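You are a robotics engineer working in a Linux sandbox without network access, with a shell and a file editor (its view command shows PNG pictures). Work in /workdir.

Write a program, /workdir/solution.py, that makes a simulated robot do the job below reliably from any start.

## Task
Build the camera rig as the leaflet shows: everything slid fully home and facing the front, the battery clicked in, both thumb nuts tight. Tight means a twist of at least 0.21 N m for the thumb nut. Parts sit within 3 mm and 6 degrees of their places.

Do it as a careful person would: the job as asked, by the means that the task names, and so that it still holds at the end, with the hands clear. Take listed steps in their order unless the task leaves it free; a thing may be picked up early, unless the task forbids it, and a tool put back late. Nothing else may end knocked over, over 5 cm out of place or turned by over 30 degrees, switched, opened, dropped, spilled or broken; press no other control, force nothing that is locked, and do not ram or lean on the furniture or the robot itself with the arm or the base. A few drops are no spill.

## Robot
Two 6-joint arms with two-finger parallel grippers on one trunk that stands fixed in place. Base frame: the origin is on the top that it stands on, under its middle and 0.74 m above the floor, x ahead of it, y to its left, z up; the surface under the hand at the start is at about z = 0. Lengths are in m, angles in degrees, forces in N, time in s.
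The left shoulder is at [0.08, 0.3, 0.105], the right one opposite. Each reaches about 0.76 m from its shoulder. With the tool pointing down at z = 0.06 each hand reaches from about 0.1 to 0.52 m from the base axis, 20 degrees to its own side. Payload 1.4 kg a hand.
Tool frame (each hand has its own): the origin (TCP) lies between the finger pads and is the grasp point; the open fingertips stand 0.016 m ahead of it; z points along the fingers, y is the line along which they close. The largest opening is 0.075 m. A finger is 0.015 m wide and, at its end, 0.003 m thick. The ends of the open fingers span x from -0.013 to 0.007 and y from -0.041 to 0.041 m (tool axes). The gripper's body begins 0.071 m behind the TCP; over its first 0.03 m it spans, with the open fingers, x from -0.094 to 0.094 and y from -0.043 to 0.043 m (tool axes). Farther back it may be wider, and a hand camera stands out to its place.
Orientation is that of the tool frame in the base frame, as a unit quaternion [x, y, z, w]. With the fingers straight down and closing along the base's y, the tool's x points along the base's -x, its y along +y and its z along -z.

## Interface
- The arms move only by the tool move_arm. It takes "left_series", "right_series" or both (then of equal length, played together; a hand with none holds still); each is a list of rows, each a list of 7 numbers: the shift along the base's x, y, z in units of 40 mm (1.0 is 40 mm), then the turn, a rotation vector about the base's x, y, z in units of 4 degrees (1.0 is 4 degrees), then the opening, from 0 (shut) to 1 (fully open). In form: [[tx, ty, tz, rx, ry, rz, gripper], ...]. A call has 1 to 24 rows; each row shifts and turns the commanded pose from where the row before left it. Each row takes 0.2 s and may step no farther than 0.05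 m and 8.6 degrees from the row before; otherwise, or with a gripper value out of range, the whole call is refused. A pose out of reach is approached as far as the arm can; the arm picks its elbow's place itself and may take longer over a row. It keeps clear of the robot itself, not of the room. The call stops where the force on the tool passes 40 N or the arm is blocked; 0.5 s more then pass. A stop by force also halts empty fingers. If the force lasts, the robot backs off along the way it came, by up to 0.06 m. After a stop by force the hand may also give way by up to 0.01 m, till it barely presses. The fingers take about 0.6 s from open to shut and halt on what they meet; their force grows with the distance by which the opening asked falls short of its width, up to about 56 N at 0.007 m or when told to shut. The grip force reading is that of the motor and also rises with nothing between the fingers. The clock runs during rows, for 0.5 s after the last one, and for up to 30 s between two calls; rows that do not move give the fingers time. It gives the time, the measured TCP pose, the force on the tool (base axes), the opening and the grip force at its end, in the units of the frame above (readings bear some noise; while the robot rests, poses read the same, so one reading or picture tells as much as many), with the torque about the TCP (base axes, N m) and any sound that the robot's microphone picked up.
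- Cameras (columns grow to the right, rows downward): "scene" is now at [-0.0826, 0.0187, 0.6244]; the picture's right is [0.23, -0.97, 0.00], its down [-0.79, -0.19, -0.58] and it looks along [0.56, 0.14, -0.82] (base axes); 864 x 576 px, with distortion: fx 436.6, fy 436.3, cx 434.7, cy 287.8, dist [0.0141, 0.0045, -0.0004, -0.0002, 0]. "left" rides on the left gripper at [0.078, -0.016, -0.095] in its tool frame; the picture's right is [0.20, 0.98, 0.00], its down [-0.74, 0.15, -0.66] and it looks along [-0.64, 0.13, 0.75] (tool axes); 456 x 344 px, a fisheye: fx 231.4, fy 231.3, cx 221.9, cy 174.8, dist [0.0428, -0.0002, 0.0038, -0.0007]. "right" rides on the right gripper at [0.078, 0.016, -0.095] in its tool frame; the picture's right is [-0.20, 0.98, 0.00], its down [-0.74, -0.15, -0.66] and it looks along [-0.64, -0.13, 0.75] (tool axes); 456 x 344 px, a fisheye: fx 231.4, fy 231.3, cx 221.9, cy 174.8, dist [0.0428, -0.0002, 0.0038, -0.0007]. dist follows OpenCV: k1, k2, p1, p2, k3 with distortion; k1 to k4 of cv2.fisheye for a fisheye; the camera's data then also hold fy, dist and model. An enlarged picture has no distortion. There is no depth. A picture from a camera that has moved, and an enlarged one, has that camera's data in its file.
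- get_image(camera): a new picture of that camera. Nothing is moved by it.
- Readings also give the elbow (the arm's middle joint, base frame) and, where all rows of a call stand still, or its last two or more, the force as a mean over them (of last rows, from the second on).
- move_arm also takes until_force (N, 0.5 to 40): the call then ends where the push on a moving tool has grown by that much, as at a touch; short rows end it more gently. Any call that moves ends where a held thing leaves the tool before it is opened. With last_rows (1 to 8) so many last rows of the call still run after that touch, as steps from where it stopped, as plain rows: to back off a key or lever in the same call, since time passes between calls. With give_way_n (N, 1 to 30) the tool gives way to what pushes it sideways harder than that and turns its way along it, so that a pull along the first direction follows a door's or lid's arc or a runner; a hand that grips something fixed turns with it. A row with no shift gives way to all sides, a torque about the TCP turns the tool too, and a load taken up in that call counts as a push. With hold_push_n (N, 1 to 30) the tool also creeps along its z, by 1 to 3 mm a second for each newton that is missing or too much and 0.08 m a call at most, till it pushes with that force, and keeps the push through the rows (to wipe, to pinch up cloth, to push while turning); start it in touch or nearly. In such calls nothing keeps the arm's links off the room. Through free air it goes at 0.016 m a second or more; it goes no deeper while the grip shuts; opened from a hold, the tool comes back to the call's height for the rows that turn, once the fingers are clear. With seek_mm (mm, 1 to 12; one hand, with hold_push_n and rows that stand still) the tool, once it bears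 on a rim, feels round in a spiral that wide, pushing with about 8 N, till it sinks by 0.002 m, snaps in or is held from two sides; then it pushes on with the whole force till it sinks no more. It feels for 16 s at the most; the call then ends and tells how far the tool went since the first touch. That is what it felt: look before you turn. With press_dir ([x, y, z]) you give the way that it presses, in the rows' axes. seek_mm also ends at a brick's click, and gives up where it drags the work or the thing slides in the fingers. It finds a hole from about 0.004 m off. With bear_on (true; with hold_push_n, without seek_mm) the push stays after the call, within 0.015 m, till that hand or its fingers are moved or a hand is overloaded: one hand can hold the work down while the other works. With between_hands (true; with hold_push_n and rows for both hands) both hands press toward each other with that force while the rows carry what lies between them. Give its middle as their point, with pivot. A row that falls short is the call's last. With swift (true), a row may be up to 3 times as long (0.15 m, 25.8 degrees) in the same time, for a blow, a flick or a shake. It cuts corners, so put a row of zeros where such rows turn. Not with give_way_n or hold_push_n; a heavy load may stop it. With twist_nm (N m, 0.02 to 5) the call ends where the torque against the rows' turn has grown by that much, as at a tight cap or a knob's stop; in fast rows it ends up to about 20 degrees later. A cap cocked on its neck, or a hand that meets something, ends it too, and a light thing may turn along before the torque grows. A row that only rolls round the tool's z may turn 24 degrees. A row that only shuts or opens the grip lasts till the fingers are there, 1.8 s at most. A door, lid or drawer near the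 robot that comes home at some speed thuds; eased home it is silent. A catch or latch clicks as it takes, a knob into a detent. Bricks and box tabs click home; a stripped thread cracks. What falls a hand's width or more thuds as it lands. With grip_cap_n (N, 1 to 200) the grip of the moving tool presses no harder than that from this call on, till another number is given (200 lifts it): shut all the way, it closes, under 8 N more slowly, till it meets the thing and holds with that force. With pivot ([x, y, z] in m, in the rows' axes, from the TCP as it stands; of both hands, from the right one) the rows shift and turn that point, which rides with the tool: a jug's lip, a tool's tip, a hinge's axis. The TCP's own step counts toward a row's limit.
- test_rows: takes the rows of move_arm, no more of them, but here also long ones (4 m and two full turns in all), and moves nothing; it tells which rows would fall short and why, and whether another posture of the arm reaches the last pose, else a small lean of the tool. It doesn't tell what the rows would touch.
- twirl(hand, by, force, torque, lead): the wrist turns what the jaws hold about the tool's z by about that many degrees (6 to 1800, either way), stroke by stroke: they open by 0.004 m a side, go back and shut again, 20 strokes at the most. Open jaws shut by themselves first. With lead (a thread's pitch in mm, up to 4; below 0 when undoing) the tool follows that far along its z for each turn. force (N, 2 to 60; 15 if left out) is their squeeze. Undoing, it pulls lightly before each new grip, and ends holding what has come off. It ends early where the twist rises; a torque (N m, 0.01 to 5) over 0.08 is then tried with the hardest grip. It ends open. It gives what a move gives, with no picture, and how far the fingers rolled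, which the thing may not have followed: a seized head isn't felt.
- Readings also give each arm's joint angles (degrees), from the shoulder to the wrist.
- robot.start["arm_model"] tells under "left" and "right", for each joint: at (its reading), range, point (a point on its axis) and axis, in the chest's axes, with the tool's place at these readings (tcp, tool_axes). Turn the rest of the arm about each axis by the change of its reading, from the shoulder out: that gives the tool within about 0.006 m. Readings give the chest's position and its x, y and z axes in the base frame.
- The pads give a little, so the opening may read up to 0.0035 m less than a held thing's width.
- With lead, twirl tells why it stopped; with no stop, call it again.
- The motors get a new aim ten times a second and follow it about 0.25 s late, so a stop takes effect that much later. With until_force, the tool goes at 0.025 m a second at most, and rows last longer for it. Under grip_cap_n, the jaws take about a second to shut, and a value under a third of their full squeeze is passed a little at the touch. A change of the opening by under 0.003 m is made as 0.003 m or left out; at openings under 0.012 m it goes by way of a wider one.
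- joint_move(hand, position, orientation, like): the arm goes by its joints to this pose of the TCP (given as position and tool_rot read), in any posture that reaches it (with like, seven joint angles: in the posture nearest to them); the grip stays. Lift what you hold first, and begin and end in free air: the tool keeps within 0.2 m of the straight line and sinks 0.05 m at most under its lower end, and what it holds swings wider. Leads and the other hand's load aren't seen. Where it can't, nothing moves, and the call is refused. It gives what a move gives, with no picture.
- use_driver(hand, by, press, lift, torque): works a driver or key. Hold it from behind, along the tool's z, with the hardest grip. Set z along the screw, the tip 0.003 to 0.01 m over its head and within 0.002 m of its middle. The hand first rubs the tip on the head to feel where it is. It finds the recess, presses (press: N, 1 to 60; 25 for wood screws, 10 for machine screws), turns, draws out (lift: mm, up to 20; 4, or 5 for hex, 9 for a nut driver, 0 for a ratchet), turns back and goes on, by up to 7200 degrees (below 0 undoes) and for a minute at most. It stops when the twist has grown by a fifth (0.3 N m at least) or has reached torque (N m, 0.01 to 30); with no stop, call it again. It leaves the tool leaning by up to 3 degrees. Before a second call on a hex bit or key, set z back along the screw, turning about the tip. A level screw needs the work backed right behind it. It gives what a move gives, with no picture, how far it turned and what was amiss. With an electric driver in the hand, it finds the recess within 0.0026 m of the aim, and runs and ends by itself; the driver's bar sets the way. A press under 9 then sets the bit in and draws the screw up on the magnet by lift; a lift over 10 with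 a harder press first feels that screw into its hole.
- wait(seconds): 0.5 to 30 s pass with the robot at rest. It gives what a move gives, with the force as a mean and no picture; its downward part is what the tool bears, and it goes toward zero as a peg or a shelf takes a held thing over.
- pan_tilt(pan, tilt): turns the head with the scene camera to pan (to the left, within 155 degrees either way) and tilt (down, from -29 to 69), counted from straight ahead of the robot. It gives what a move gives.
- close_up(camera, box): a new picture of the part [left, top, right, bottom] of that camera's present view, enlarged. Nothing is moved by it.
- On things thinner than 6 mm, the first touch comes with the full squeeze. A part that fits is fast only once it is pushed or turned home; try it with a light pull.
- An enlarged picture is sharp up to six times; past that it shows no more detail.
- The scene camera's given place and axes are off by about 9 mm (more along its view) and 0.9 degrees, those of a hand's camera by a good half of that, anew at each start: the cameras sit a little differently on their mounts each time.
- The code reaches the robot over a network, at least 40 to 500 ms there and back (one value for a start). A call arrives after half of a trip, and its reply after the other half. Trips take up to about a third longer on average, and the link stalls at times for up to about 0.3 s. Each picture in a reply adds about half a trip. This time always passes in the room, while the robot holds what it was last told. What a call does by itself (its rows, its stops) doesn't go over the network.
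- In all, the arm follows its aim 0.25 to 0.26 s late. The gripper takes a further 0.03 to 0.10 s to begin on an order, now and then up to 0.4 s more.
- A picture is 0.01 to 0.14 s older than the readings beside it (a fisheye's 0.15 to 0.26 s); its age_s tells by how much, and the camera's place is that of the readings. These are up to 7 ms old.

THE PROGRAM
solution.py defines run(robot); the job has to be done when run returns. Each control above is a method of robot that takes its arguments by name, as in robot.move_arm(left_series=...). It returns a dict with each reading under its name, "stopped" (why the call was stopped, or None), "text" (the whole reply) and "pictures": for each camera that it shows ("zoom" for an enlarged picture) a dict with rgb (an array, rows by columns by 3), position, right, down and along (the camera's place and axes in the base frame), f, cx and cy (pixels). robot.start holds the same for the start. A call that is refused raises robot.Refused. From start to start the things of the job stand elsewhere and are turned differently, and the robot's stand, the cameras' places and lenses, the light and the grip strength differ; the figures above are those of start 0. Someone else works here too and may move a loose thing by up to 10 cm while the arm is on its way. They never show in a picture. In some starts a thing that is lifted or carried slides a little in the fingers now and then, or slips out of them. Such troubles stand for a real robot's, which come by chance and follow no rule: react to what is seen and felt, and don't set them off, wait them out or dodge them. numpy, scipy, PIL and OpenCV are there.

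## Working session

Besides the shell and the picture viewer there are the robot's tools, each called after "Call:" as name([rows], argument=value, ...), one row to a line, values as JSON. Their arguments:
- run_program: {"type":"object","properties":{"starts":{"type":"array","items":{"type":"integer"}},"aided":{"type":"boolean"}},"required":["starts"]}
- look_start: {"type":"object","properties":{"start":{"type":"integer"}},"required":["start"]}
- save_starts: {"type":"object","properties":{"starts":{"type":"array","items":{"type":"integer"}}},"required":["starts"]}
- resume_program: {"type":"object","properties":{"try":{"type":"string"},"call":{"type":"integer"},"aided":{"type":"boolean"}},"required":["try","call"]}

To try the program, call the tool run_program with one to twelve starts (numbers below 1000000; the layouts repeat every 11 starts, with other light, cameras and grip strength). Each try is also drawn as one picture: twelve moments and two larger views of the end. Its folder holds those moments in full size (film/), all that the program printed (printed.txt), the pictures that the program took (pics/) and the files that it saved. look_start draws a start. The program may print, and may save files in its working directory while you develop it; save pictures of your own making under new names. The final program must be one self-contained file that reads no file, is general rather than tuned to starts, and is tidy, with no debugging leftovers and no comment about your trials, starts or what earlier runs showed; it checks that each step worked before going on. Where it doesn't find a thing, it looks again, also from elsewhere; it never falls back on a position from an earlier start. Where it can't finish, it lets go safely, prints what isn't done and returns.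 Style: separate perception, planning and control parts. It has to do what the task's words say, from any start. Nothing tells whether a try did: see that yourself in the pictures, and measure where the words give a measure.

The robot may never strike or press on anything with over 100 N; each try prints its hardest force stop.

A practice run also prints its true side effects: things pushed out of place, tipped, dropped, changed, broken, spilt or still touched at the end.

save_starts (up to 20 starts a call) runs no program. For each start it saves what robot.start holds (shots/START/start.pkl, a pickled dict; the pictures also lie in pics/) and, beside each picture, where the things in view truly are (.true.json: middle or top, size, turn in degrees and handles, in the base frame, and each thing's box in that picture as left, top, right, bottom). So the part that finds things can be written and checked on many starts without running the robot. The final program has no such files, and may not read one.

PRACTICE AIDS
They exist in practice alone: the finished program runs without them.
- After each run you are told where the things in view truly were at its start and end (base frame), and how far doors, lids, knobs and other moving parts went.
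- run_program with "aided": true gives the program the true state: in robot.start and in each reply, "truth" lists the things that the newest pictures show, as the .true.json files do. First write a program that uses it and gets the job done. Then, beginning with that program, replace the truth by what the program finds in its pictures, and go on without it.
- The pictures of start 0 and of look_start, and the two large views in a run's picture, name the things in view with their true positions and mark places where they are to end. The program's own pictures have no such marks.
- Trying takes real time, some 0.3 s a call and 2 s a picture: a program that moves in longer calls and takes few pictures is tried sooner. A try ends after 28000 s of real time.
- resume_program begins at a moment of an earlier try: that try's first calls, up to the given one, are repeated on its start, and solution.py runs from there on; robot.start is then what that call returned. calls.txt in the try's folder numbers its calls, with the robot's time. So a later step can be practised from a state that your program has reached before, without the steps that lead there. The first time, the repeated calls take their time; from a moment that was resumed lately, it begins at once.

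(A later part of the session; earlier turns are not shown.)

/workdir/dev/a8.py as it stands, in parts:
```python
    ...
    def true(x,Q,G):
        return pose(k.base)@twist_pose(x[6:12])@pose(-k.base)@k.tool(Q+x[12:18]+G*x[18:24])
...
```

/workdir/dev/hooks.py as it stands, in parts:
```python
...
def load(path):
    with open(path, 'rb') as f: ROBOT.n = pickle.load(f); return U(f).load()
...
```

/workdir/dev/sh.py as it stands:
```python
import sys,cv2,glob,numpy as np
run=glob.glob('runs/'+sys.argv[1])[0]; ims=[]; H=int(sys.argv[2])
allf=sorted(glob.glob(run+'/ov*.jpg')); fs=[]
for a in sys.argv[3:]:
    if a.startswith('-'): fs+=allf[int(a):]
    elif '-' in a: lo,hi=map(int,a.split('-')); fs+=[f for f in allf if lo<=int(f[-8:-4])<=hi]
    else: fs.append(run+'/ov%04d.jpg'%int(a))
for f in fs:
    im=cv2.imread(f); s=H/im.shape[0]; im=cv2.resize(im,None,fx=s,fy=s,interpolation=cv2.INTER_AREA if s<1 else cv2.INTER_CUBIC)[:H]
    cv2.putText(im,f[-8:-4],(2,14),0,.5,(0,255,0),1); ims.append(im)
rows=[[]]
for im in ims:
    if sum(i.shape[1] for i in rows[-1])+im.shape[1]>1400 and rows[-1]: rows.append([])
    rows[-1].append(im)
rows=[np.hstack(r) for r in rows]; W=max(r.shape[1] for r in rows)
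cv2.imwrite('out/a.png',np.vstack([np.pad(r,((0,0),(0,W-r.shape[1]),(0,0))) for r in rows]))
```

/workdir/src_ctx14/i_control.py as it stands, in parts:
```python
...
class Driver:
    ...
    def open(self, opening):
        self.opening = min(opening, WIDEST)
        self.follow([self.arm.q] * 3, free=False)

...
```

```bash
cd /workdir && cat src/g_paths.py; sed -n '/^class Hold/,$p' src/h_grasps.py
```

```text
# =====================================================================================
# Planning: free space and paths
# =====================================================================================

LEVERS = np.array([0.5, 0.5, 0.42, 0.27, 0.2, 0.14])
FAR = 0.05


def stride(a, b):
    """About how far the hand travels between two postures."""
    return np.linalg.norm((b - a) * LEVERS, axis=-1)


def between(a, b, step):
    return a + np.linspace(0, 1, int(stride(a, b) / step) + 2)[:, None] * (b - a)


def distance_field(model, T):
    """The distance of points from a placed model; it is rough beyond `within`."""
    back = inv(T)

    def distance(points, within):
        local = apply(back, points)
        found = model.box_distance(local)
        near = found < within
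        if near.any():
            found[near] = model.distance(local[near])
        return found

    return distance


class Space:
    """Tells how far an arm, with a given opening and load, stays from everything else."""

    def __init__(self, arm, obstacles, wall, opening, load=None):
        self.arm, self.wall = arm, wall
        self.obstacles = [(distance_field(model, T), apply(T, model.centre), model.radius) for model, T in obstacles]
        parts = [(finger.skin(7 * MM) + side * opening / 2 * Y, 0.0) for side, finger in zip(SIDES, FINGERS)]
        parts.append((PALMS[arm.hand].skin(14 * MM), 4 * MM))
        if load is not None:
            parts.append((apply(load[1], load[0].skin(7 * MM)), 0.0))
        self.points = np.vstack([points for points, _ in parts])
        self.pads = np.concatenate([np.full(len(points), pad) for points, pad in parts])
        self.centres = (self.points.min(1) + self.points.max(1)) / 2
        self.radii = np.linalg.norm(self.points - self.centres[:, None], axis=2).max(1) + self.pads
        counts = (0, 6, 2, 6, 2, 2)
        self.bead_limb = np.repeat(np.arange(6), counts)
        self.bead_share = np.concatenate([(np.arange(n) + 1) / n for n in counts if n])[:, None]
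        self.bead_radii = Kinematics.LIMB_RADII[self.bead_limb] + 5 * MM

    def narrow(self, gaps, tools, centres, distance, padding=1.0):
        """Lowers the gaps to those that the hand and its load leave to a distance field; a plane needs no padding."""
        rough = distance(centres, gaps.max() + self.radii) - self.radii
        postures, groups = np.nonzero(rough < gaps[:, None])
        if len(postures):
            points = self.points[groups] @ tools[postures, :3, :3].transpose(0, 2, 1) + tools[postures, None, :3, 3]
            np.minimum.at(gaps, postures, distance(points, gaps.max() + 4 * MM).min(1) - padding * self.pads[groups])

    def height(self, q):
        """About how far the hand and its load stay above the table."""
        tools = self.arm.true_tool(q)
        return (tools[:, 2, :3] @ self.centres.T - 0.5 * self.radii).min(1) + tools[:, 2, 3]

    def clearance(self, q, far=FAR):
        """The smallest gap in each posture (n, 6), or `far` where it is wider."""
        tools, read = self.arm.true_tool(q), self.arm.kinematics.tool(q)
        centres, read_centres = [self.centres @ T[:, :3, :3].transpose(0, 2, 1) + T[:, None, :3, 3] for T in (tools, read)]
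        limbs = self.arm.kinematics.limbs(q)
        beads = limbs[:, self.bead_limb, 0] * (1 - self.bead_share) + limbs[:, self.bead_limb, 1] * self.bead_share
        everything = np.concatenate([beads, centres], 1).reshape(-1, 3)
        low, high = everything.min(0), everything.max(0)
        fields = [lambda points, _: points[..., 2], lambda points, _: points @ self.wall[:3] + self.wall[3]]
        fields += [field for field, middle, radius in self.obstacles
                   if np.linalg.norm(middle - np.clip(middle, low, high)) < radius + far + 0.06]
        gaps = np.full(len(q), far)
        for distance in fields:
            np.minimum(gaps, (distance(beads, far + 0.06) - self.bead_radii).min(1), out=gaps)
            self.narrow(gaps, tools, centres, distance, distance is not fields[0])
        for zone in KEEP_OUT:
            self.narrow(gaps, read, read_centres, distance_field(zone, np.eye(4)))
        for limb in (0, 1):
            start, along = limbs[:, None, limb, 0], limbs[:, None, limb, 1] - limbs[:, None, limb, 0]
            share = np.clip(((centres - start) * along).sum(2) / (along * along).sum(2), 0, 1)[..., None]
            own = np.linalg.norm(centres - start - share * along, axis=2) - Kinematics.LIMB_RADII[limb]
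            np.minimum(gaps, (own - 0.7 * self.radii).min(1), out=gaps)
        return gaps


class Router:
    """Finds a way between two postures that keeps a gap to everything and a height above the table."""

    def __init__(self, space, start, goal, wanted, height):
        self.space, self.kinematics, self.wanted, self.height = space, space.arm.kinematics, wanted, height
        self.ends = np.array([start, goal])
        self.end_gaps, self.end_heights = space.clearance(self.ends), space.height(self.ends)
        self.outreach = min(0.09, self.kinematics.outreach(self.ends).min() - 0.01)
        self.random = np.random.default_rng(1)

    def allowed(self, q):
        """Whether postures keep the gap and the height; both shrink toward the two ends to what these have."""
        away = stride(q[:, None], self.ends)
        gap = np.minimum(self.wanted, (np.minimum(self.end_gaps, 0.7 * self.end_gaps) - MM + 0.1 * away).min(1))
        height = np.minimum(self.height, (self.end_heights - 0.01 + 0.4 * away).min(1))
        return ((self.space.clearance(q, self.wanted + MM) > gap) & (self.space.height(q) > height)
                & (self.kinematics.outreach(q) > self.outreach))

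    def free(self, a, b):
        return all(self.allowed(between(a, b, step)).all() for step in (0.08, 0.012))

    def stops(self, count, width):
        """Free postures: above and behind both ends, and all round the straight way."""
        tools = self.kinematics.tool(self.ends)[self.random.integers(0, 2, count)]
        up, back = self.random.uniform(0, 0.15, (2, count, 1))
        tools[:, :3, 3] += up * Z - back * tools[:, :3, 2]
        raised = self.kinematics.solve(tools)[0]
        along = self.ends[0] + self.random.uniform(-0.1, 1.1, (count, 1)) * (self.ends[1] - self.ends[0])
        along += width * self.random.uniform(0, 1, (count, 1)) * (self.random.normal(size=(count, 6)) - [0, 0.8, 0, 0, 0, 0])
        q = np.clip(np.vstack([raised, along]), self.kinematics.low + 3 * DEG, self.kinematics.high - 3 * DEG)
        q = q[self.allowed(q)]
        return q[np.argsort(stride(q[:, None], self.ends).sum(1) * self.random.uniform(1, 1.3, len(q)))]

    def find(self):
        if self.free(*self.ends):
            return list(self.ends)
        trees = [[self.ends[0]]], [[self.ends[1]]]
        for width in (0.4, 0.7, 1.0, 1.4):
            for stop in self.stops(25, width):
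                joined = []
                for tree in trees:
                    nearest = sorted(tree[1:], key=lambda way: stride(way[-1], stop))[:2]
                    way = next((way for way in tree[:1] + nearest if self.free(way[-1], stop)), None)
                    if way:
                        tree.append(way + [stop])
                        joined.append(way)
                if len(joined) == 2:
                    return self.shorten(joined[0] + [stop] + joined[1][::-1])
        return None

    def shorten(self, way):
        for i in range(len(way) - 2, 0, -1):
            if self.free(way[i - 1], way[i + 1]):
                del way[i]
        return way
class Hold(NamedTuple):
    """An arm's grasp on one of a thing's symmetries."""
    arm: Arm
    grasp: Grasp
    symmetry: np.ndarray

    def tool(self):
        return self.symmetry @ self.grasp.tool


class Leg(NamedTuple):
    """One carry. The thing is picked and brought to a goal, where the other hand may take it, or else to its seat."""
    body: Body
    cost: float
    pick: Hold
    goal: np.ndarray = None
    taker: Hold = None
    seat_symmetry: np.ndarray = None


class Transfer:
    """Finds the cheapest way to carry a thing: put down and taken anew up to twice, or passed from hand to hand."""

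    REGRASP, PASS = 2.0, 4.0

    def __init__(self, world, body, grasps=None, awkward=False, ignored=(), shunned=None):
        self.world, self.body, self.handling, self.ignored = world, body, HANDLINGS[body.kind], [body, *ignored]
        self.grasps, self.random = grasps or self.handling.square_grasps(), np.random.default_rng(world.setbacks)
        self.rings = (0.32, 0.5) if awkward else (0.32,)
        if awkward:
            self.grasps = self.grasps + self.handling.awkward_grasps(world.arms, body.pose(), self.random)
        self.base = np.array([grasp.cost for grasp in self.grasps])
        self.base += min(body.setbacks, 3) * 0.4 * self.random.uniform(size=len(self.grasps))
        self.variants = self.handling.symmetries[None] @ np.array([grasp.tool for grasp in self.grasps])[:, None]
        self.picks, self.stages, self.shunned = self.on_table([body.pose()]), [], shunned

    def on_table(self, poses):
        return [Sites(self, arm, np.array([[pose(lift_of(arm, self.body.kind, T)) @ T, T] for T in poses]))
                for arm in self.world.arms]

    def at_seat(self, joint, host):
        shorts = np.linspace(joint.travel, joint.last_stretch, 2 + int(joint.travel / 25)) * MM
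        path = host.pose() @ np.array([joint.entry(0.01)] + [joint.at(short) for short in shorts])
        return [Sites(self, arm, path[None], host.pose()[:3, :3] @ joint.way) for arm in self.world.arms]

    def free_spots(self):
        """Some places among the things where there is room to put one down."""
        world = self.world
        known = ConvexHull(world.on_table).equations
        grid = np.array([(x, y, 0.02) for x in np.arange(-0.2, 0.7, 0.025) for y in np.arange(-0.8, 0.8, 0.025)])
        grid = grid[(grid[:, :2] @ known[:, :2].T + known[:, 2]).max(1) < 0.02]
        gaps = [other.model.box_distance(apply(inv(other.pose()), grid)) for other in world.bodies if other is not self.body]
        gaps.append(np.linalg.norm(grid, axis=1) - 0.06)
        if self.shunned is not None:
            gaps.append(np.linalg.norm(grid - self.shunned, axis=1) - 0.15)
        gaps = np.min(gaps, axis=0) - self.body.model.radius
        reaches = np.array([np.linalg.norm(grid - arm.kinematics.base, axis=1) for arm in world.arms])
        spots = []
        for stretch in (*[np.abs(reach - ring) for reach in reaches for ring in self.rings], np.abs(reaches.max(0) - 0.3)):
            worth = np.where((gaps > 0.012) & (reaches.min(0) > 0.17), np.minimum(gaps, 0.07) - 0.4 * stretch, -np.inf)
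            for _ in range(3):
                if np.isfinite(worth.max()):
                    spots.append(grid[worth.argmax()])
                    worth[np.linalg.norm(grid - spots[-1], axis=1) < 0.08] = -np.inf
        return np.unique(np.array(spots).reshape(-1, 3), axis=0)

    def add_stages(self, rests, height=0.0):
        poses = []
        for rotation in rests:
            T = rest(self.body.kind, rotation)
            yaws = range(0, 1 if abs(T[2, :3] @ self.handling.round) > 0.9 else 360, 15)
            poses += [flat_pose(x, y, yaw * DEG, height) @ T for x, y, _ in self.free_spots() for yaw in yaws]
        self.stages = self.on_table(poses) if poses else []

    def cheapest(self, ends, stops):
        """The cost and the sites of the best chain by the costs as they stand."""
        onward, resting = [np.array([sites.best.min(0) for sites in ends])], []
        middle = np.array([sites.best for sites in self.stages]) if stops else None
        for _ in range(stops):
            resting.append(middle + onward[-1][:, None])
            onward.append((middle + resting[-1].min((0, 2))[:, None]).min(1) + self.REGRASP)
        totals = np.array([sites.best[0] for sites in self.picks]) + np.array(onward)
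        count, arm, grasp = np.unravel_index(totals.argmin(), totals.shape)
        chain = [(self.picks[arm], 0, grasp)]
        for costs in resting[:count][::-1]:
            place = (middle[arm, :, grasp] + costs.min((0, 2))).argmin()
            chain.append((self.stages[arm], place, grasp))
            arm, grasp = np.unravel_index(costs[:, place].argmin(), costs[:, place].shape)
            chain.append((self.stages[arm], place, grasp))
        return totals.min(), chain + [(ends[arm], ends[arm].best[:, grasp].argmin(), grasp)]

    def search(self, ends, stops):
        for _ in range(1500):
            cost, chain = self.cheapest(ends, stops)
            if not np.isfinite(cost):
                break
            if all([sites.check(place, grasp) for sites, place, grasp in chain]):
                (pick, _, grasp), (sites, place, _) = chain[:2]
                leg = Leg(self.body, cost, pick.hold(0, grasp))
                if sites in self.stages:
                    return leg._replace(goal=sites.paths[place, -1] @ sites.symmetry(place, grasp))
                return leg._replace(seat_symmetry=sites.symmetry(place, grasp))
        return None

    def least(self, ends):
        """The cost of the cheapest single site."""
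        while True:
            sites = min(ends, key=lambda sites: sites.best.min())
            place, grasp = np.unravel_index(sites.best.argmin(), sites.best.shape)
            if not np.isfinite(sites.best[place, grasp]) or sites.check(place, grasp):
                return sites.best[place, grasp]

    def from_hand_to_hand(self, seats):
        options = []
        for pick, seat in zip(self.picks, seats[::-1]):
            symmetries = self.handling.symmetries[::len(self.handling.symmetries) // 8 + 1]
            options += [(pick.best[0, first] + seat.best[0, second] + self.PASS, pick.hold(0, first),
                         Hold(seat.arm, self.grasps[second], symmetry), seat.symmetry(0, second))
                        for first, second, symmetry in itertools.product(pick.sound(80), seat.sound(25), symmetries)
                        if self.grasps[second].pinch.down is None]
        for cost, giver, taker, seat_symmetry in sorted(options, key=lambda option: option[0]):
            goal = meeting_place(self.world, self.body, giver, taker, self.random) if hands_agree(giver, taker) else None
            if goal is not None:
                return Leg(self.body, cost, giver, goal, taker, seat_symmetry)
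        return None

    def to_seat(self, joint, host):
        seats = self.at_seat(joint, host)
        leg, bound = self.search(seats, 0), self.least(self.picks) + self.least(seats)
        if np.isfinite(bound) and (leg is None or leg.cost > bound + self.REGRASP + 0.5):
            self.add_stages(self.handling.rests)
            leg = self.search(seats, 2 if self.stages else 0)
        if np.isfinite(bound) and leg is None:
            leg = self.from_hand_to_hand(seats)
        if np.isfinite(bound) and leg is None:
            self.add_stages(resting_turns(self.body.kind)[:4])
            leg = self.search(seats, 2 if self.stages else 0)
        return leg

    def aside(self):
        self.add_stages(self.handling.rests)
        return self.search(self.stages, 0) if self.stages else None


PASSING_ROOM = 8 * MM


def hands_agree(giver, taker):
    """Whether one hand can come up to a thing and the other leave it without meeting."""
    between_tools = inv(giver.grasp.tool) @ taker.tool()
    if between_tools[2, 2] > 0.5:
        return False
    for holder, comer, T in ((giver, taker, between_tools), (taker, giver, inv(between_tools))):
        opening = min(comer.grasp.width() + PASSING_ROOM, WIDEST)
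        points = np.vstack([finger_points(opening, 5 * MM), PALMS[comer.arm.hand].skin(14 * MM).reshape(-1, 3)])
        for back, gap in ((0, 3.5 * MM), (0.025, 8 * MM), (0.05, 0.018)):
            for model, local in holder.arm.hand_pieces(holder.grasp.width()):
                if distance_field(model, local)(apply(T, points - back * Z), gap).min() < gap:
                    return False
    return True


def meeting_place(world, body, giver, taker, random):
    """A pose in free air at which both hands can hold a thing."""
    places = np.tile(np.eye(4), (5000, 1, 1))
    places[:, :3, :3] = Rotation.from_quat(random.normal(size=(len(places), 4))).as_matrix()
    places[:, :3, 3] = random.uniform((0.15, -0.2, 0.15), (0.45, 0.2, 0.4), (len(places), 3))
    backing = np.array([shift(z=-back) for back in (0, 0.05)])[:, None]
    tools = [places @ giver.grasp.tool @ backing, places @ taker.tool() @ backing]
    costs = comfort(giver.arm, tools[0]) + comfort(taker.arm, tools[1]) + places[:, 2, 3]
    for i in np.argsort(costs)[:min(25, (costs < 1.5).sum())]:
        postures = [hold.arm.posture_for(poses[:, i])[0] for hold, poses in zip((giver, taker), tools)]
        gaps = []
        for hold, q, other, other_q in zip((giver, taker), postures, (taker, giver), postures[::-1]):
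            model, local = other.arm.link_piece(other_q[0])
            obstacles = world.things([body]) + [(model, other.arm.true_tool(other_q[0]) @ local)]
            gaps.append(Space(hold.arm, obstacles, world.wall, WIDEST).clearance(q).min())
        if min(gaps) > 0.035:
            return places[i]
    return None


def plan_leg(world, body, joint, host):
    """The next carry toward fitting a thing; it may be that of another thing which is in the way."""
    tight, transfer = 3.0, Transfer(world, body)
    leg = transfer.to_seat(joint, host) if transfer.least(transfer.picks) < tight else None
    if leg is not None:
        return leg
    transfer = Transfer(world, body, awkward=True)
    cost = transfer.least(transfer.picks)
    if cost > tight:
        others = [other for other in world.loose() if other is not body]
        for other in sorted(others, key=lambda other: np.linalg.norm(other.centre() - body.centre()))[:3]:
            freed = Transfer(world, body, transfer.grasps, ignored=[other])
            if freed.least(freed.picks) + 1 < cost:
                leg = Transfer(world, other, awkward=True, shunned=body.centre()).aside()
                if leg is not None:
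                    return leg
    return transfer.to_seat(joint, host)


def plan_regrasp(world, body, joint, host):
    """A hold on a thing that is on its host but not yet home."""
    transfer = Transfer(world, body)
    seats = transfer.at_seat(joint, host)
    if not np.isfinite(transfer.least(seats)):
        return None
    sites = min(seats, key=lambda sites: sites.best.min())
    return sites.hold(0, sites.best[0].argmin())


def plan_set_down(world, arm, any_way, height):
    """A pose on the table, upright or in any way, so high above which an arm can bring its load as it holds it now."""
    body = arm.load
    transfer = Transfer(world, body, [body.grasp._replace(tool=inv(body.local))])
    transfer.rings = (0.32, 0.5)
    if body.kind == "filter" and not any_way:
        transfer.stages = transfer.on_table([shift(z=height) @ world.the("holder").pose() @ IN_HOLDER])
    else:
        transfer.add_stages(resting_turns(body.kind) if any_way else transfer.handling.rests, height)
    sites = [sites for sites in transfer.stages if sites.arm is arm]
    if not sites or not np.isfinite(transfer.least(sites)):
        return None
    place = sites[0].best[:, 0].argmin()
    return shift(z=-height) @ sites[0].paths[place, -1] @ sites[0].symmetry(place, 0)


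FINGERTIP = np.array([1.75, 0, 16]) * MM


def plan_press(world, body, point, onward):
    """An arm, the turn of its tool and a way near straight down, for the shut fingers to press on a point.

    The arm is to yield the least, and the push is to lean a little onward, where the thing is backed.
    """
    turns = [rot(rot(Z * toward * DEG) @ Y * lean * DEG) @ rot(Z * roll * DEG) @ rot(math.pi * Y)
             for lean in np.arange(0, 50, 2.5) for toward in range(0, 360 if lean else 1, 15) for roll in range(0, 360, 15)]
    tools = np.array([pose(point, rotation) @ pose(-FINGERTIP) for rotation in turns])
    paths = np.array([shift(z=-0.012) @ tools, shift(z=0.012) @ tools])
    options = []
    for arm, slant in itertools.product(world.arms, (0.0, 0.06, 0.12)):
        q = arm.posture_for(tools)[0]
        way = 0.07 * onward + slant * unit((point - arm.kinematics.base) * [1, 1, 0]) - Z
        joints, axes, _ = arm.kinematics.chain(q + arm.links.bends(q))
        gives = 40 * np.cross(axes, point - joints) @ way / Kinematics.STIFFNESS
        gaps = np.linalg.norm((arm.kinematics.tool(q + gives) - arm.kinematics.tool(q))[:, :3, 3], axis=1)
        excess = np.maximum(0, np.maximum(q + gives - arm.kinematics.high, arm.kinematics.low - q - gives)).max(1)
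        costs = 0.2 * comfort(arm, paths) + gaps / 0.03 + np.abs(gives[:, 3:]).sum(1) / (30 * DEG) + excess / (2 * DEG) + 15 * slant
        space = Space(arm, world.obstacles_when_parked(arm, [body]), world.wall, 0.0)
        order = np.argsort(costs)[:np.isfinite(costs).sum()]
        free = (i for i in order if space.clearance(q[i:i + 1] + [0, DEG, 0, 0, 0, 0], 0.01)[0] > 5 * MM)
        options += [(costs[i], arm, tools[i, :3, :3], way) for i in itertools.islice(free, 1)]
    return min(options, key=lambda option: option[0])[1:] if options else None


STROKE_OPENING = 0.046


def plan_stroke(world, nut, axis):
    """An arm, a grasp, and the falling angles about an axis of the longest good stroke round a nut."""
    angles = -np.arange(0, 720, 6) * DEG
    turns = np.array([axis @ turn(Z, angle) for angle in angles[:60]])
    options = []
    for arm in world.arms:
        space = Space(arm, world.obstacles_when_parked(arm, [nut]), world.wall, STROKE_OPENING)
        for grasp in HANDLINGS["nut"].square_grasps():
            lean = math.acos(np.clip(-grasp.tool[2, 2], -1, 1)) / DEG
            if lean > 70 or grasp.tool[0, 1] < 0:
                continue
            q, room = arm.posture_for(np.array([turns, shift(z=-8 * MM) @ turns]) @ grasp.tool)
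            fits, gaps = (room.min(0) > 6 * DEG) & (np.abs(q[0, :, 4]) < 65 * DEG), np.full(len(turns), -FAR)
            if fits.any():
                gaps[fits] = space.clearance(q[1, fits], 0.01)
            for gap, penalty in ((2 * MM, 0), (0.5 * MM, 25), (-1.5 * MM, 90)):
                runs, count = ndimage.label(np.tile(gaps > gap, 2))
                run = max((np.flatnonzero(runs == i + 1) for i in range(count)), key=len, default=[])
                run = run[max(0, len(run) - 26) // 2:][:26]
                if len(run) > 4:
                    options.append((6 * len(run) - 1.5 * lean - penalty, arm, grasp, angles[run]))
    return max(options, key=lambda option: option[0])[1:] if options else None
```

```bash
cd /workdir && python3 dev/sh.py '084_start152' 440 312 313 314 323 324; awk '/===== right grip/{f=1} /===== top bar/{f=0} f' runs/084_start152/log.txt | grep -vE "SAVED|slide_to|home_in|see . stand" | sed -E 's/ +/ /g' | cut -c1-110 | awk '$1>=437'
```

```text
437 see s grip 0.84 135mm [-2.3 -0.6 -1.0 -0.2 1.7 -0.0] 
437 TROUBLE the right grip does not go in
437 ===== right grip cpu 84 17:51:11
440 see r grip 0.87 273mm [-1.2 0.4 -1.1 0.1 0.6 0.0] 
442 see r grip 0.90 252mm [-1.2 0.4 -1.1 0.1 0.6 0.0] 
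442 see s grip 0.83 137mm [0.3 -0.2 0.2 0.0 -0.1 -0.0] 
444 see r grip 0.81 254mm [-0.4 0.1 -0.2 -0.0 0.1 0.0] 
446 see r grip 0.86 257mm [-0.4 0.2 -0.2 -0.1 0.1 0.0] 
446 see s grip 0.86 144mm [0.7 -1.0 -0.4 -0.1 -0.1 0.0] 
446 check_load [1.1 -0.1 0.6 -0.4 -7.5 0.3]
447 see r grip 0.90 310mm [-0.3 0.3 -0.3 -0.1 0.1 0.0] 
448 see r grip 0.87 164mm [-0.0 0.1 0.1 -0.3 -0.1 0.0] 
449 see s grip 0.85 147mm [-0.1 -0.5 -0.1 -0.1 0.0 -0.0] 
451 see r grip 0.95 132mm [0.2 0.2 0.1 -0.1 -0.1 0.0] 
452 see s grip 0.83 137mm [-0.3 -0.5 -0.1 -0.2 0.2 -0.0] 
452 approach [[3.4, -0.8, 123.4]] doubt [0.4 0.3 0.5 0.2 0.3 1.1]
461 see r grip 1.16 129mm [2.6 -0.1 1.8 0.0 -1.3 0.0] WIDE
462 see s grip 0.82 132mm [-2.4 -0.7 -1.1 -0.1 1.3 -0.0] 
462 goes_in 0 False [[-1.4, 0.2, 126.8]] [-1. -0. 6.] w 28.4
469 goes_in 1 False [[-2.4, 0.1, 127.2]] [-1. 0. 4.] w 28.4
471 see r grip 0.97 273mm [-0.6 0.2 -0.8 0.1 0.3 0.0] 
473 see r grip 0.93 252mm [-0.7 0.2 -0.9 0.1 0.2 0.0] 
473 see s grip 0.84 136mm [0.4 -0.1 0.2 -0.0 0.0 -0.0] 
473 check_load [1.1 -0.0 0.7 -0.2 -7.6 0.2]
474 see r grip 1.08 132mm [0.3 0.1 0.2 -0.0 -0.1 0.0] 
475 see s grip 0.83 135mm [-0.1 -0.2 0.2 -0.0 0.1 -0.0] 
481 goes_in 2 False [[0.8, 0.1, 121.2]] [-2. 0. 2.] w 28.4
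485 see r grip 1.01 132mm [0.2 0.1 0.1 -0.1 -0.1 0.0] 
486 see s grip 0.86 132mm [-0.3 -0.3 -0.0 -0.1 0.1 -0.0] 
486 goes_in 3 False [[-2.2, -1.1, 126.0]] [-3. -0. 5.] w 28.4
493 goes_in 4 False [[-1.8, 0.2, 126.2]] [-2. 1. 5.] w 28.4
495 see r grip 0.88 270mm [-0.1 0.1 -0.2 0.2 0.1 -0.0] 
497 see r grip 0.92 256mm [-0.1 0.2 -0.2 0.3 -0.0 -0.0] 
497 see s grip 0.81 133mm [0.3 -0.2 0.2 -0.0 -0.0 -0.0] 
497 check_load [1.2 -0.0 0.7 -0.2 -7.7 0.2]
498 see r grip 1.02 132mm [0.2 0.1 0.2 0.0 -0.1 0.0] 
499 see s grip 0.86 135mm [-0.1 -0.3 0.1 -0.1 0.1 -0.0] 
508 goes_in 5 True [[1.0, -0.8, 117.8]] [-3. -1. 2.] w 28.4
515 wiggle 3 short 2.1 beside 2.1 turn 0.7 [-2. -1. 1.] w 28.2
517 wiggle 6 short 0.6 beside 4.2 turn 0.5 [-6. -2. 4.] w 28.2
519 advance short 3.4 beside 1.2 turn 0.9
520 see r grip 0.85 259mm [0.3 0.3 -0.5 0.4 -1.5 0.0] 
522 wiggle 3 short 1.3 beside 1.6 turn 0.6 [-5. -1. 2.] w 28.2
524 wiggle 6 short -0.1 beside 2.8 turn 0.5 [-7. -2. 4.] w 28.2
526 advance short 1.9 beside 0.5 turn 0.4
527 see r grip 0.88 242mm [1.4 0.3 0.0 0.5 -2.0 0.1] 
530 see r grip 0.86 329mm [0.4 0.5 -0.0 -0.1 0.5 0.0] 
531 see s grip 0.63 186mm [0.3 -0.3 -0.2 -0.2 0.3 -0.0] 
531 sight right grip True short 1.9 beside 1.1 turn 0.9
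533 see r grip 0.91 331mm [0.6 -0.4 -0.2 0.0 0.1 0.0] 
535 see r grip 0.85 333mm [1.0 0.1 -2.4 0.1 0.1 0.0] 
537 reach [-0.1 -0.5 -1.4 0.1 -0.3 0.1]
538 regrasp short 1.6 beside 1.5 turn 0.9 w 28.2
540 wiggle 3 short 1.2 beside 2.1 turn 0.5 [-1. -1. 1.] w 28.2
542 wiggle 6 short 0.2 beside 3.4 turn 0.9 [-3. -0. 5.] w 28.2
544 advance short 2.0 beside 1.3 turn 0.4
545 see r grip 0.77 305mm [-1.1 0.2 1.4 0.1 0.3 0.0] 
547 wiggle 3 short 1.6 beside 2.4 turn 0.4 [-4. -0. 4.] w 28.2
549 wiggle 6 short 1.1 beside 3.1 turn 0.7 [-5. -1. 6.] w 28.2
551 wiggle 9 short -0.3 beside 5.6 turn 1.5 [-5. -2. 7.] w 28.2
553 advance short 2.1 beside 1.1 turn 0.4
554 see r grip 0.73 312mm [-0.3 0.1 0.2 0.1 -0.2 0.0] 
556 wiggle 3 short 1.8 beside 1.6 turn 0.1 [-3. -1. 4.] w 28.2
558 wiggle 6 short 0.8 beside 2.5 turn 0.4 [-4. -0. 5.] w 28.2
560 advance short 2.4 beside 0.9 turn 0.2
561 see r grip 0.75 313mm [0.3 0.0 0.2 0.0 -0.3 0.0] 
564 see r grip 0.94 328mm [0.2 -0.1 -0.2 -0.1 -0.5 0.0] 
565 see s grip 0.62 168mm [-0.2 -0.6 -0.2 -0.4 0.2 0.0] 
565 sight right grip True short 2.3 beside 0.8 turn 0.8
```

View /workdir/out/a.png

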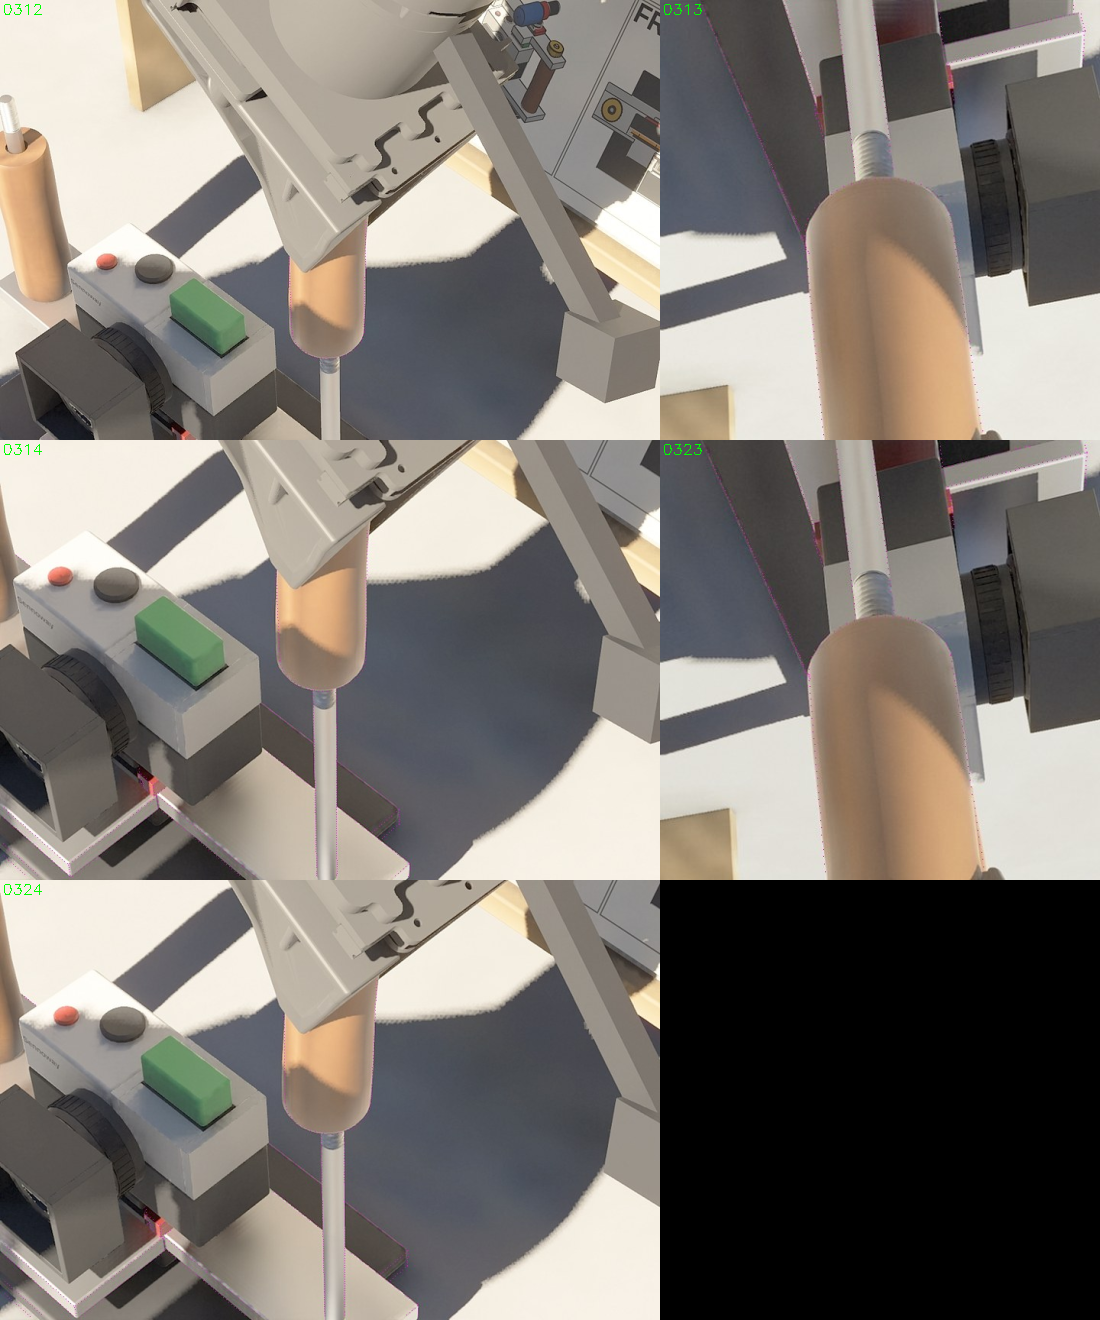

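```bash
cd /workdir && python3 - <<'E'
import cv2,numpy as np
a=cv2.imread('runs/084_start152/ov0314.jpg'); b=cv2.imread('runs/084_start152/ov0313.jpg'); c=cv2.imread('runs/084_start152/ov0565.jpg');print(a.shape,b.shape,c.shape)
h,w=a.shape[:2]; A=a[int(.2*h):int(.75*h),int(.38*w):int(.62*w)]
h,w=b.shape[:2]; B=b[int(.2*h):,int(.25*w):int(.85*w)]
h,w=c.shape[:2]; C=c[int(.1*h):int(.9*h),int(.35*w):int(.65*w)]
ims=[cv2.resize(x,None,fx=800/x.shape[0],fy=800/x.shape[0],interpolation=cv2.INTER_CUBIC)[:800] for x in (A,B,C)]
cv2.imwrite('out/a.png',np.hstack(ims))
E
for r in runs/078_start1* runs/084_start1*; do echo -n "$(basename $r): "; awk '/===== /{n=$3" "$4} /goes_in/{ if($4=="False"){ s=$0; sub(/\]\].*/,"",s); k=split(s,a,","); if (n ~ /grip/) printf "%s ", a[k]} } /sight (left|right) grip/{printf "| end %s | ", $7}' $r/log.txt | cut -c1-200; echo; done
```

```text
(576, 864, 3) (456, 456, 3) (576, 864, 3)
078_start132: | end 0.2 |  125.2  125.1 | end 2.7 | | end 1.4 | 

078_start133:  121.5  126.0  126.5 | end 0.7 |  125.6 | end 0.7 | 

078_start134: | end 0.9 |  127.1  126.9  126.9  127.1  127.0  126.1  126.3  126.0  126.4  126.3  126.1  126.0  126.1 | end 0.9 | 

078_start135:  124.9 | end 0.6 | 

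078_start136: | end 0.5 |  126.0  126.2  126.3  125.8  126.1 | end 0.4 | 

078_start137: | end 0.4 | | end 0.7 | 

078_start138: | end 0.7 |  125.1 | end 0.8 | 

078_start139: | end 0.3 | | end 0.1 | 

078_start140:  125.6 | end 0.8 | | end 1.3 | 

078_start141:  126.3  125.8 | end 0.6 |  127.3  126.8  127.0  127.3  126.5  127.6  127.5  127.5  127.1  127.2 | end 2.1 | | end 2.1 | 

078_start142: | end 0.7 |  126.2  125.9 | end 1.9 | | end 1.8 | 

084_start143: | end 0.8 | | end 4.8 | | end 2.2 | 

084_start144:  125.4 | end 0.3 |  124.3 | end 0.5 | 

084_start145: | end -2.8 | | end -0.8 |  126.7  126.5 | end 0.6 | 

084_start146:  124.1 | end 0.5 |  124.5 | end 0.6 | 

084_start147:  124.4  124.5 | end 0.8 |  125.5 | end 0.5 | 

084_start148:  125.7  126.1  126.5  126.2  126.3  126.6  126.5  126.6  126.6  126.3  126.6  126.5  126.2 | end 0.9 | | end 1.0 | 

084_start149: | end 0.6 |  125.3 | end -0.2 | 

084_start150: | end 0.7 |  125.5  124.3  125.0  125.7  125.9 | end 0.7 | 

084_start151:  126.3  126.3  125.8 | end 1.2 | | end 1.0 | 

084_start152:  125.0  124.5 | end 0.7 |  126.9  126.2  127.2  127.1  126.5  126.7  127.0  126.4  126.4  126.9  126.0  125.6  126.9  125.7  126.8  127.2  121.2  126.0  126.2 | end 1.9 | | end 2.3 | 

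084_start153: | end 0.5 |  124.7 | end 1.7 | | end 2.3 | 

084_start154:  121.1 | end 0.9 | | end 0.8 | | end 0.2 | | end 5.2 | | end 1.6 | 
```

View /workdir/out/a.png

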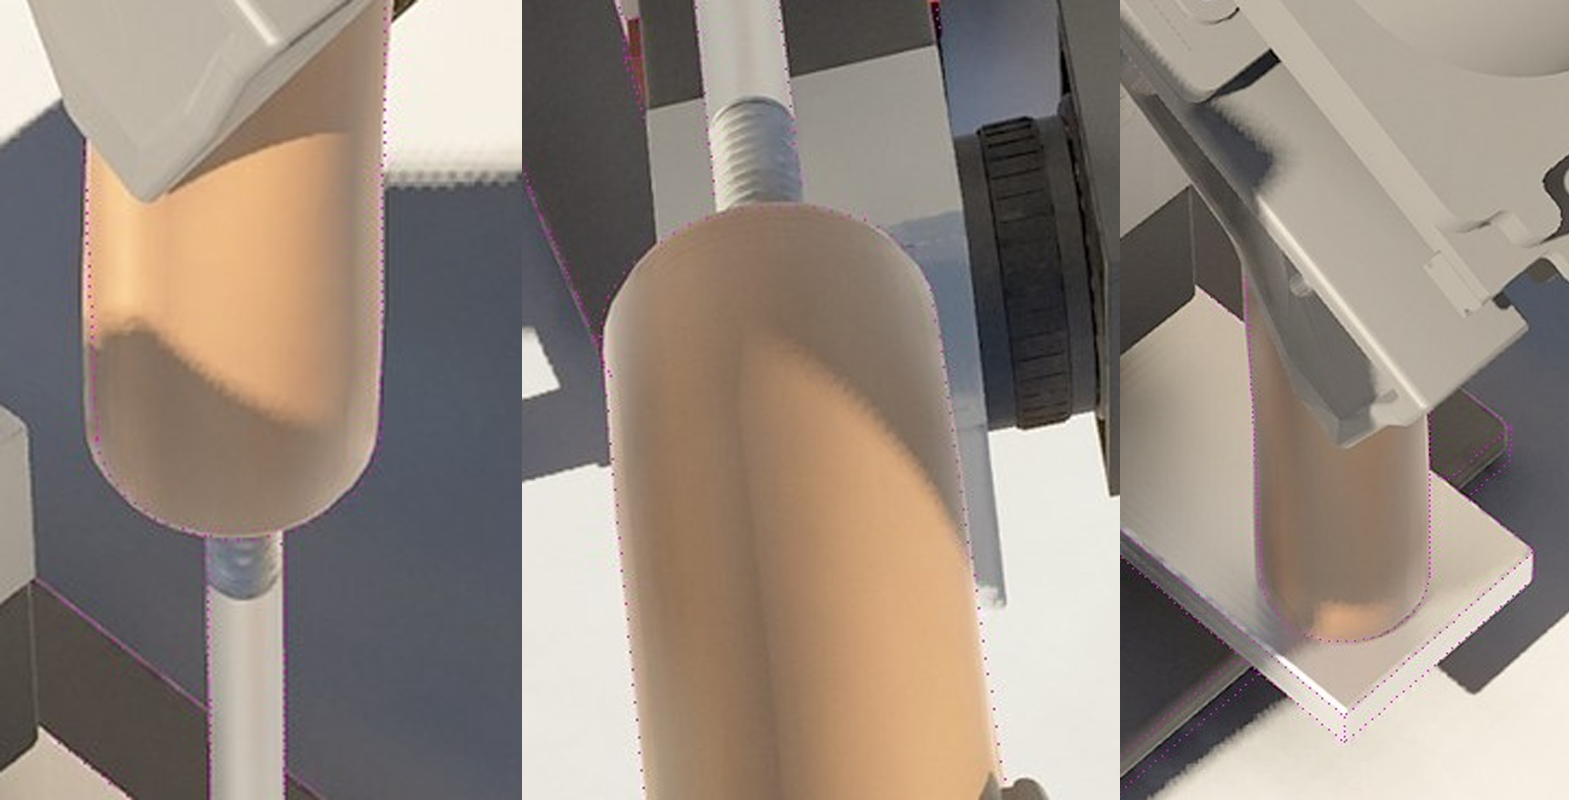

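```bash
cd /workdir && ls runs/084_start152/pics | sed -n 1,6p; ls runs/084_start152/pics | wc -l; python3 - <<'E'
import json,glob
f=sorted(glob.glob('shots/*/pics/*scene*.true.json'))[0]; t=json.load(open(f)); t=t['things'] if isinstance(t,dict) else t
for x in t: print({k:v for k,v in x.items() if k not in('box',)}) if 'grip' in x['name'] or 'stand' in x['name'] else None
E
grep -h "see s grip" runs/084_start1*/log.txt | awk '{print $5,$6}' | sort -k2 -n | tail -5; grep "see s grip" runs/084_start1*/log.txt | awk '{l=$7+0; if (l>300) print $1,$6,$7}' | head -30; sed -n '/^class Drum/,/^class Ball/p' src/b_solids.py
```

```text
000_left.json
000_left.png
000_right.json
000_right.png
000_scene.json
000_scene.png
756
{'name': 'rig stand', 'centre': [0.434, 0.018, 0.082], 'size': [0.25, 0.13, 0.164], 'yaw': -137.0, 'tilt': 0, 'foot_top_z': [0.0, 0.164]}
{'name': 'wooden grip', 'centre': [0.452, 0.317, 0.048], 'size': [0.03, 0.03, 0.095], 'yaw': -145.0, 'tilt': 0, 'foot_top_z': [0.0, 0.095]}
{'name': 'wooden grip', 'centre': [0.341, -0.185, 0.048], 'size': [0.03, 0.03, 0.095], 'yaw': -126.0, 'tilt': 0, 'foot_top_z': [0.0, 0.095]}
0.94 245mm
1.07 256mm
0.92 276mm
0.82 295mm
0.92 321mm
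class Drum:
    """A cylinder or tube (mm) between two points on its axis."""

    def __init__(self, start, end, radius, colour, bore=0.0, bevel=0.4, drawn=True):
        self.start, self.end = np.asarray(start, float) * MM, np.asarray(end, float) * MM
        self.radius, self.bore, self.bevel = radius * MM, bore * MM, bevel * MM
        self.colour, self.drawn = colour, drawn
        self.axis, self.length = unit(self.end - self.start), np.linalg.norm(self.end - self.start)
        self.u = unit(np.cross(self.axis, X if abs(self.axis[0]) < 0.9 else Y))
        self.v = np.cross(self.axis, self.u)
        ring = self.ring(12)[0] * self.radius * 1.03
        self.corners = np.vstack([self.start + ring, self.end + ring])

    def ring(self, count):
        angle = (np.arange(count)[:, None] + 0.5) * 2 * math.pi / count
        return np.cos(angle) * self.u + np.sin(angle) * self.v, np.cos(angle) * self.v - np.sin(angle) * self.u

    def distance(self, points):
        along = (points - self.start) @ self.axis
        radial = np.linalg.norm(points - self.start - along[..., None] * self.axis, axis=-1)
        beyond, aside = np.maximum(-along, along - self.length), radial - self.radius
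        return np.where((beyond > 0) & (aside > 0), np.hypot(beyond, aside), np.maximum(beyond, aside))

    def edges(self, step):
        for radius, outward in ((self.radius, 1), (self.bore, -1)):
            if radius > 0:
                normals, tangents = self.ring(max(10, int(2 * math.pi * radius / step)))
                yield self.start + radius * normals, tangents, outward * normals, -self.axis
                yield self.end + radius * normals, tangents, outward * normals, self.axis

    def faces(self, step):
        for along in np.arange(step, self.length, step):
            yield self.start + along * self.axis + self.radius * self.ring(int(7 * self.radius / step) + 3)[0]
        for radius, end in itertools.product(np.arange(self.bore, self.radius, step), (self.start, self.end)):
            yield end + radius * self.ring(int(7 * radius / step) + 1)[0]

    def flanks(self, eye, step):
        """Points on the outlines that the round side shows to an eye, and their tangents."""
        toward = eye - self.start
        toward = toward - (toward @ self.axis) * self.axis
        share = self.radius / np.linalg.norm(toward)
        if share >= 1:
            return np.zeros((0, 3)), np.zeros((0, 3))
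        toward = unit(toward)
        sides = share * toward + np.outer([-1, 1], math.sqrt(1 - share ** 2) * np.cross(self.axis, toward))
        count = max(1, int(self.length / step + 0.01))
        line = self.start + ((np.arange(count) + 0.5) / count * self.length)[:, None] * self.axis
        return np.tile(line, (2, 1)) + self.radius * np.repeat(sides, count, 0), np.tile(self.axis, (2 * count, 1))

    def cast(self, eye, rays):
        """Distances to the first hits of rays from one eye, and the normals there."""
        o = eye - self.start
        oa, ra = o @ self.axis, rays @ self.axis
        op, rp = o - oa * self.axis, rays - ra[:, None] * self.axis
        a, b = (rp * rp).sum(1) + 1e-12, rp @ op
        ra = np.where(np.abs(ra) < 1e-9, 1e-9, ra)
        ends = np.stack([-oa / ra, (self.length - oa) / ra])

        def crossing(radius):
            square = b * b - a * (op @ op - radius ** 2)
            root = np.sqrt(np.maximum(square, 0))
            return np.where(square > 0, (-b - root) / a, np.inf), (-b + root) / a

        enter, leave = crossing(self.radius)
        on_end = ends.min(0) > enter
        t, leave = np.maximum(enter, ends.min(0)), np.minimum(leave, ends.max(0))
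        sign = np.ones(len(rays))
        if self.bore > 0:
            hole_in, hole_out = crossing(self.bore)
            inside = (t > hole_in) & (t < hole_out)
            t, on_end, sign = np.where(inside, hole_out, t), on_end & ~inside, np.where(inside, -1, 1)
        hit = (t < leave) & (t > 0)
        radial = sign[:, None] * unit(op + np.where(hit, t, 0)[:, None] * rp)
        return np.where(hit, t, np.inf), np.where(on_end[:, None], -np.sign(ra)[:, None] * self.axis, radial)


class Ball(Drum):
```

```bash
cd /workdir && ls runs/084_start154/pics | grep -E "^31[45]"; ls runs/084_start152/pics | grep -E "^27[68]"; python3 - <<'E'
import cv2,numpy as np
ims=[]
for f in ('runs/084_start154/ov0315.jpg','runs/084_start154/ov0314.jpg','runs/084_start152/ov0276.jpg'):
    a=cv2.imread(f); h,w=a.shape[:2]; print(a.shape)
    if w>h: a=a[:,int(.3*w):int(.7*w)]
    ims.append(cv2.resize(a,None,fx=760/a.shape[0],fy=760/a.shape[0],interpolation=cv2.INTER_CUBIC)[:760])
cv2.imwrite('out/a.png',np.hstack(ims))
E
```

```text
276_zoom.json
276_zoom.png
(576, 864, 3)
(456, 456, 3)
(456, 456, 3)
```

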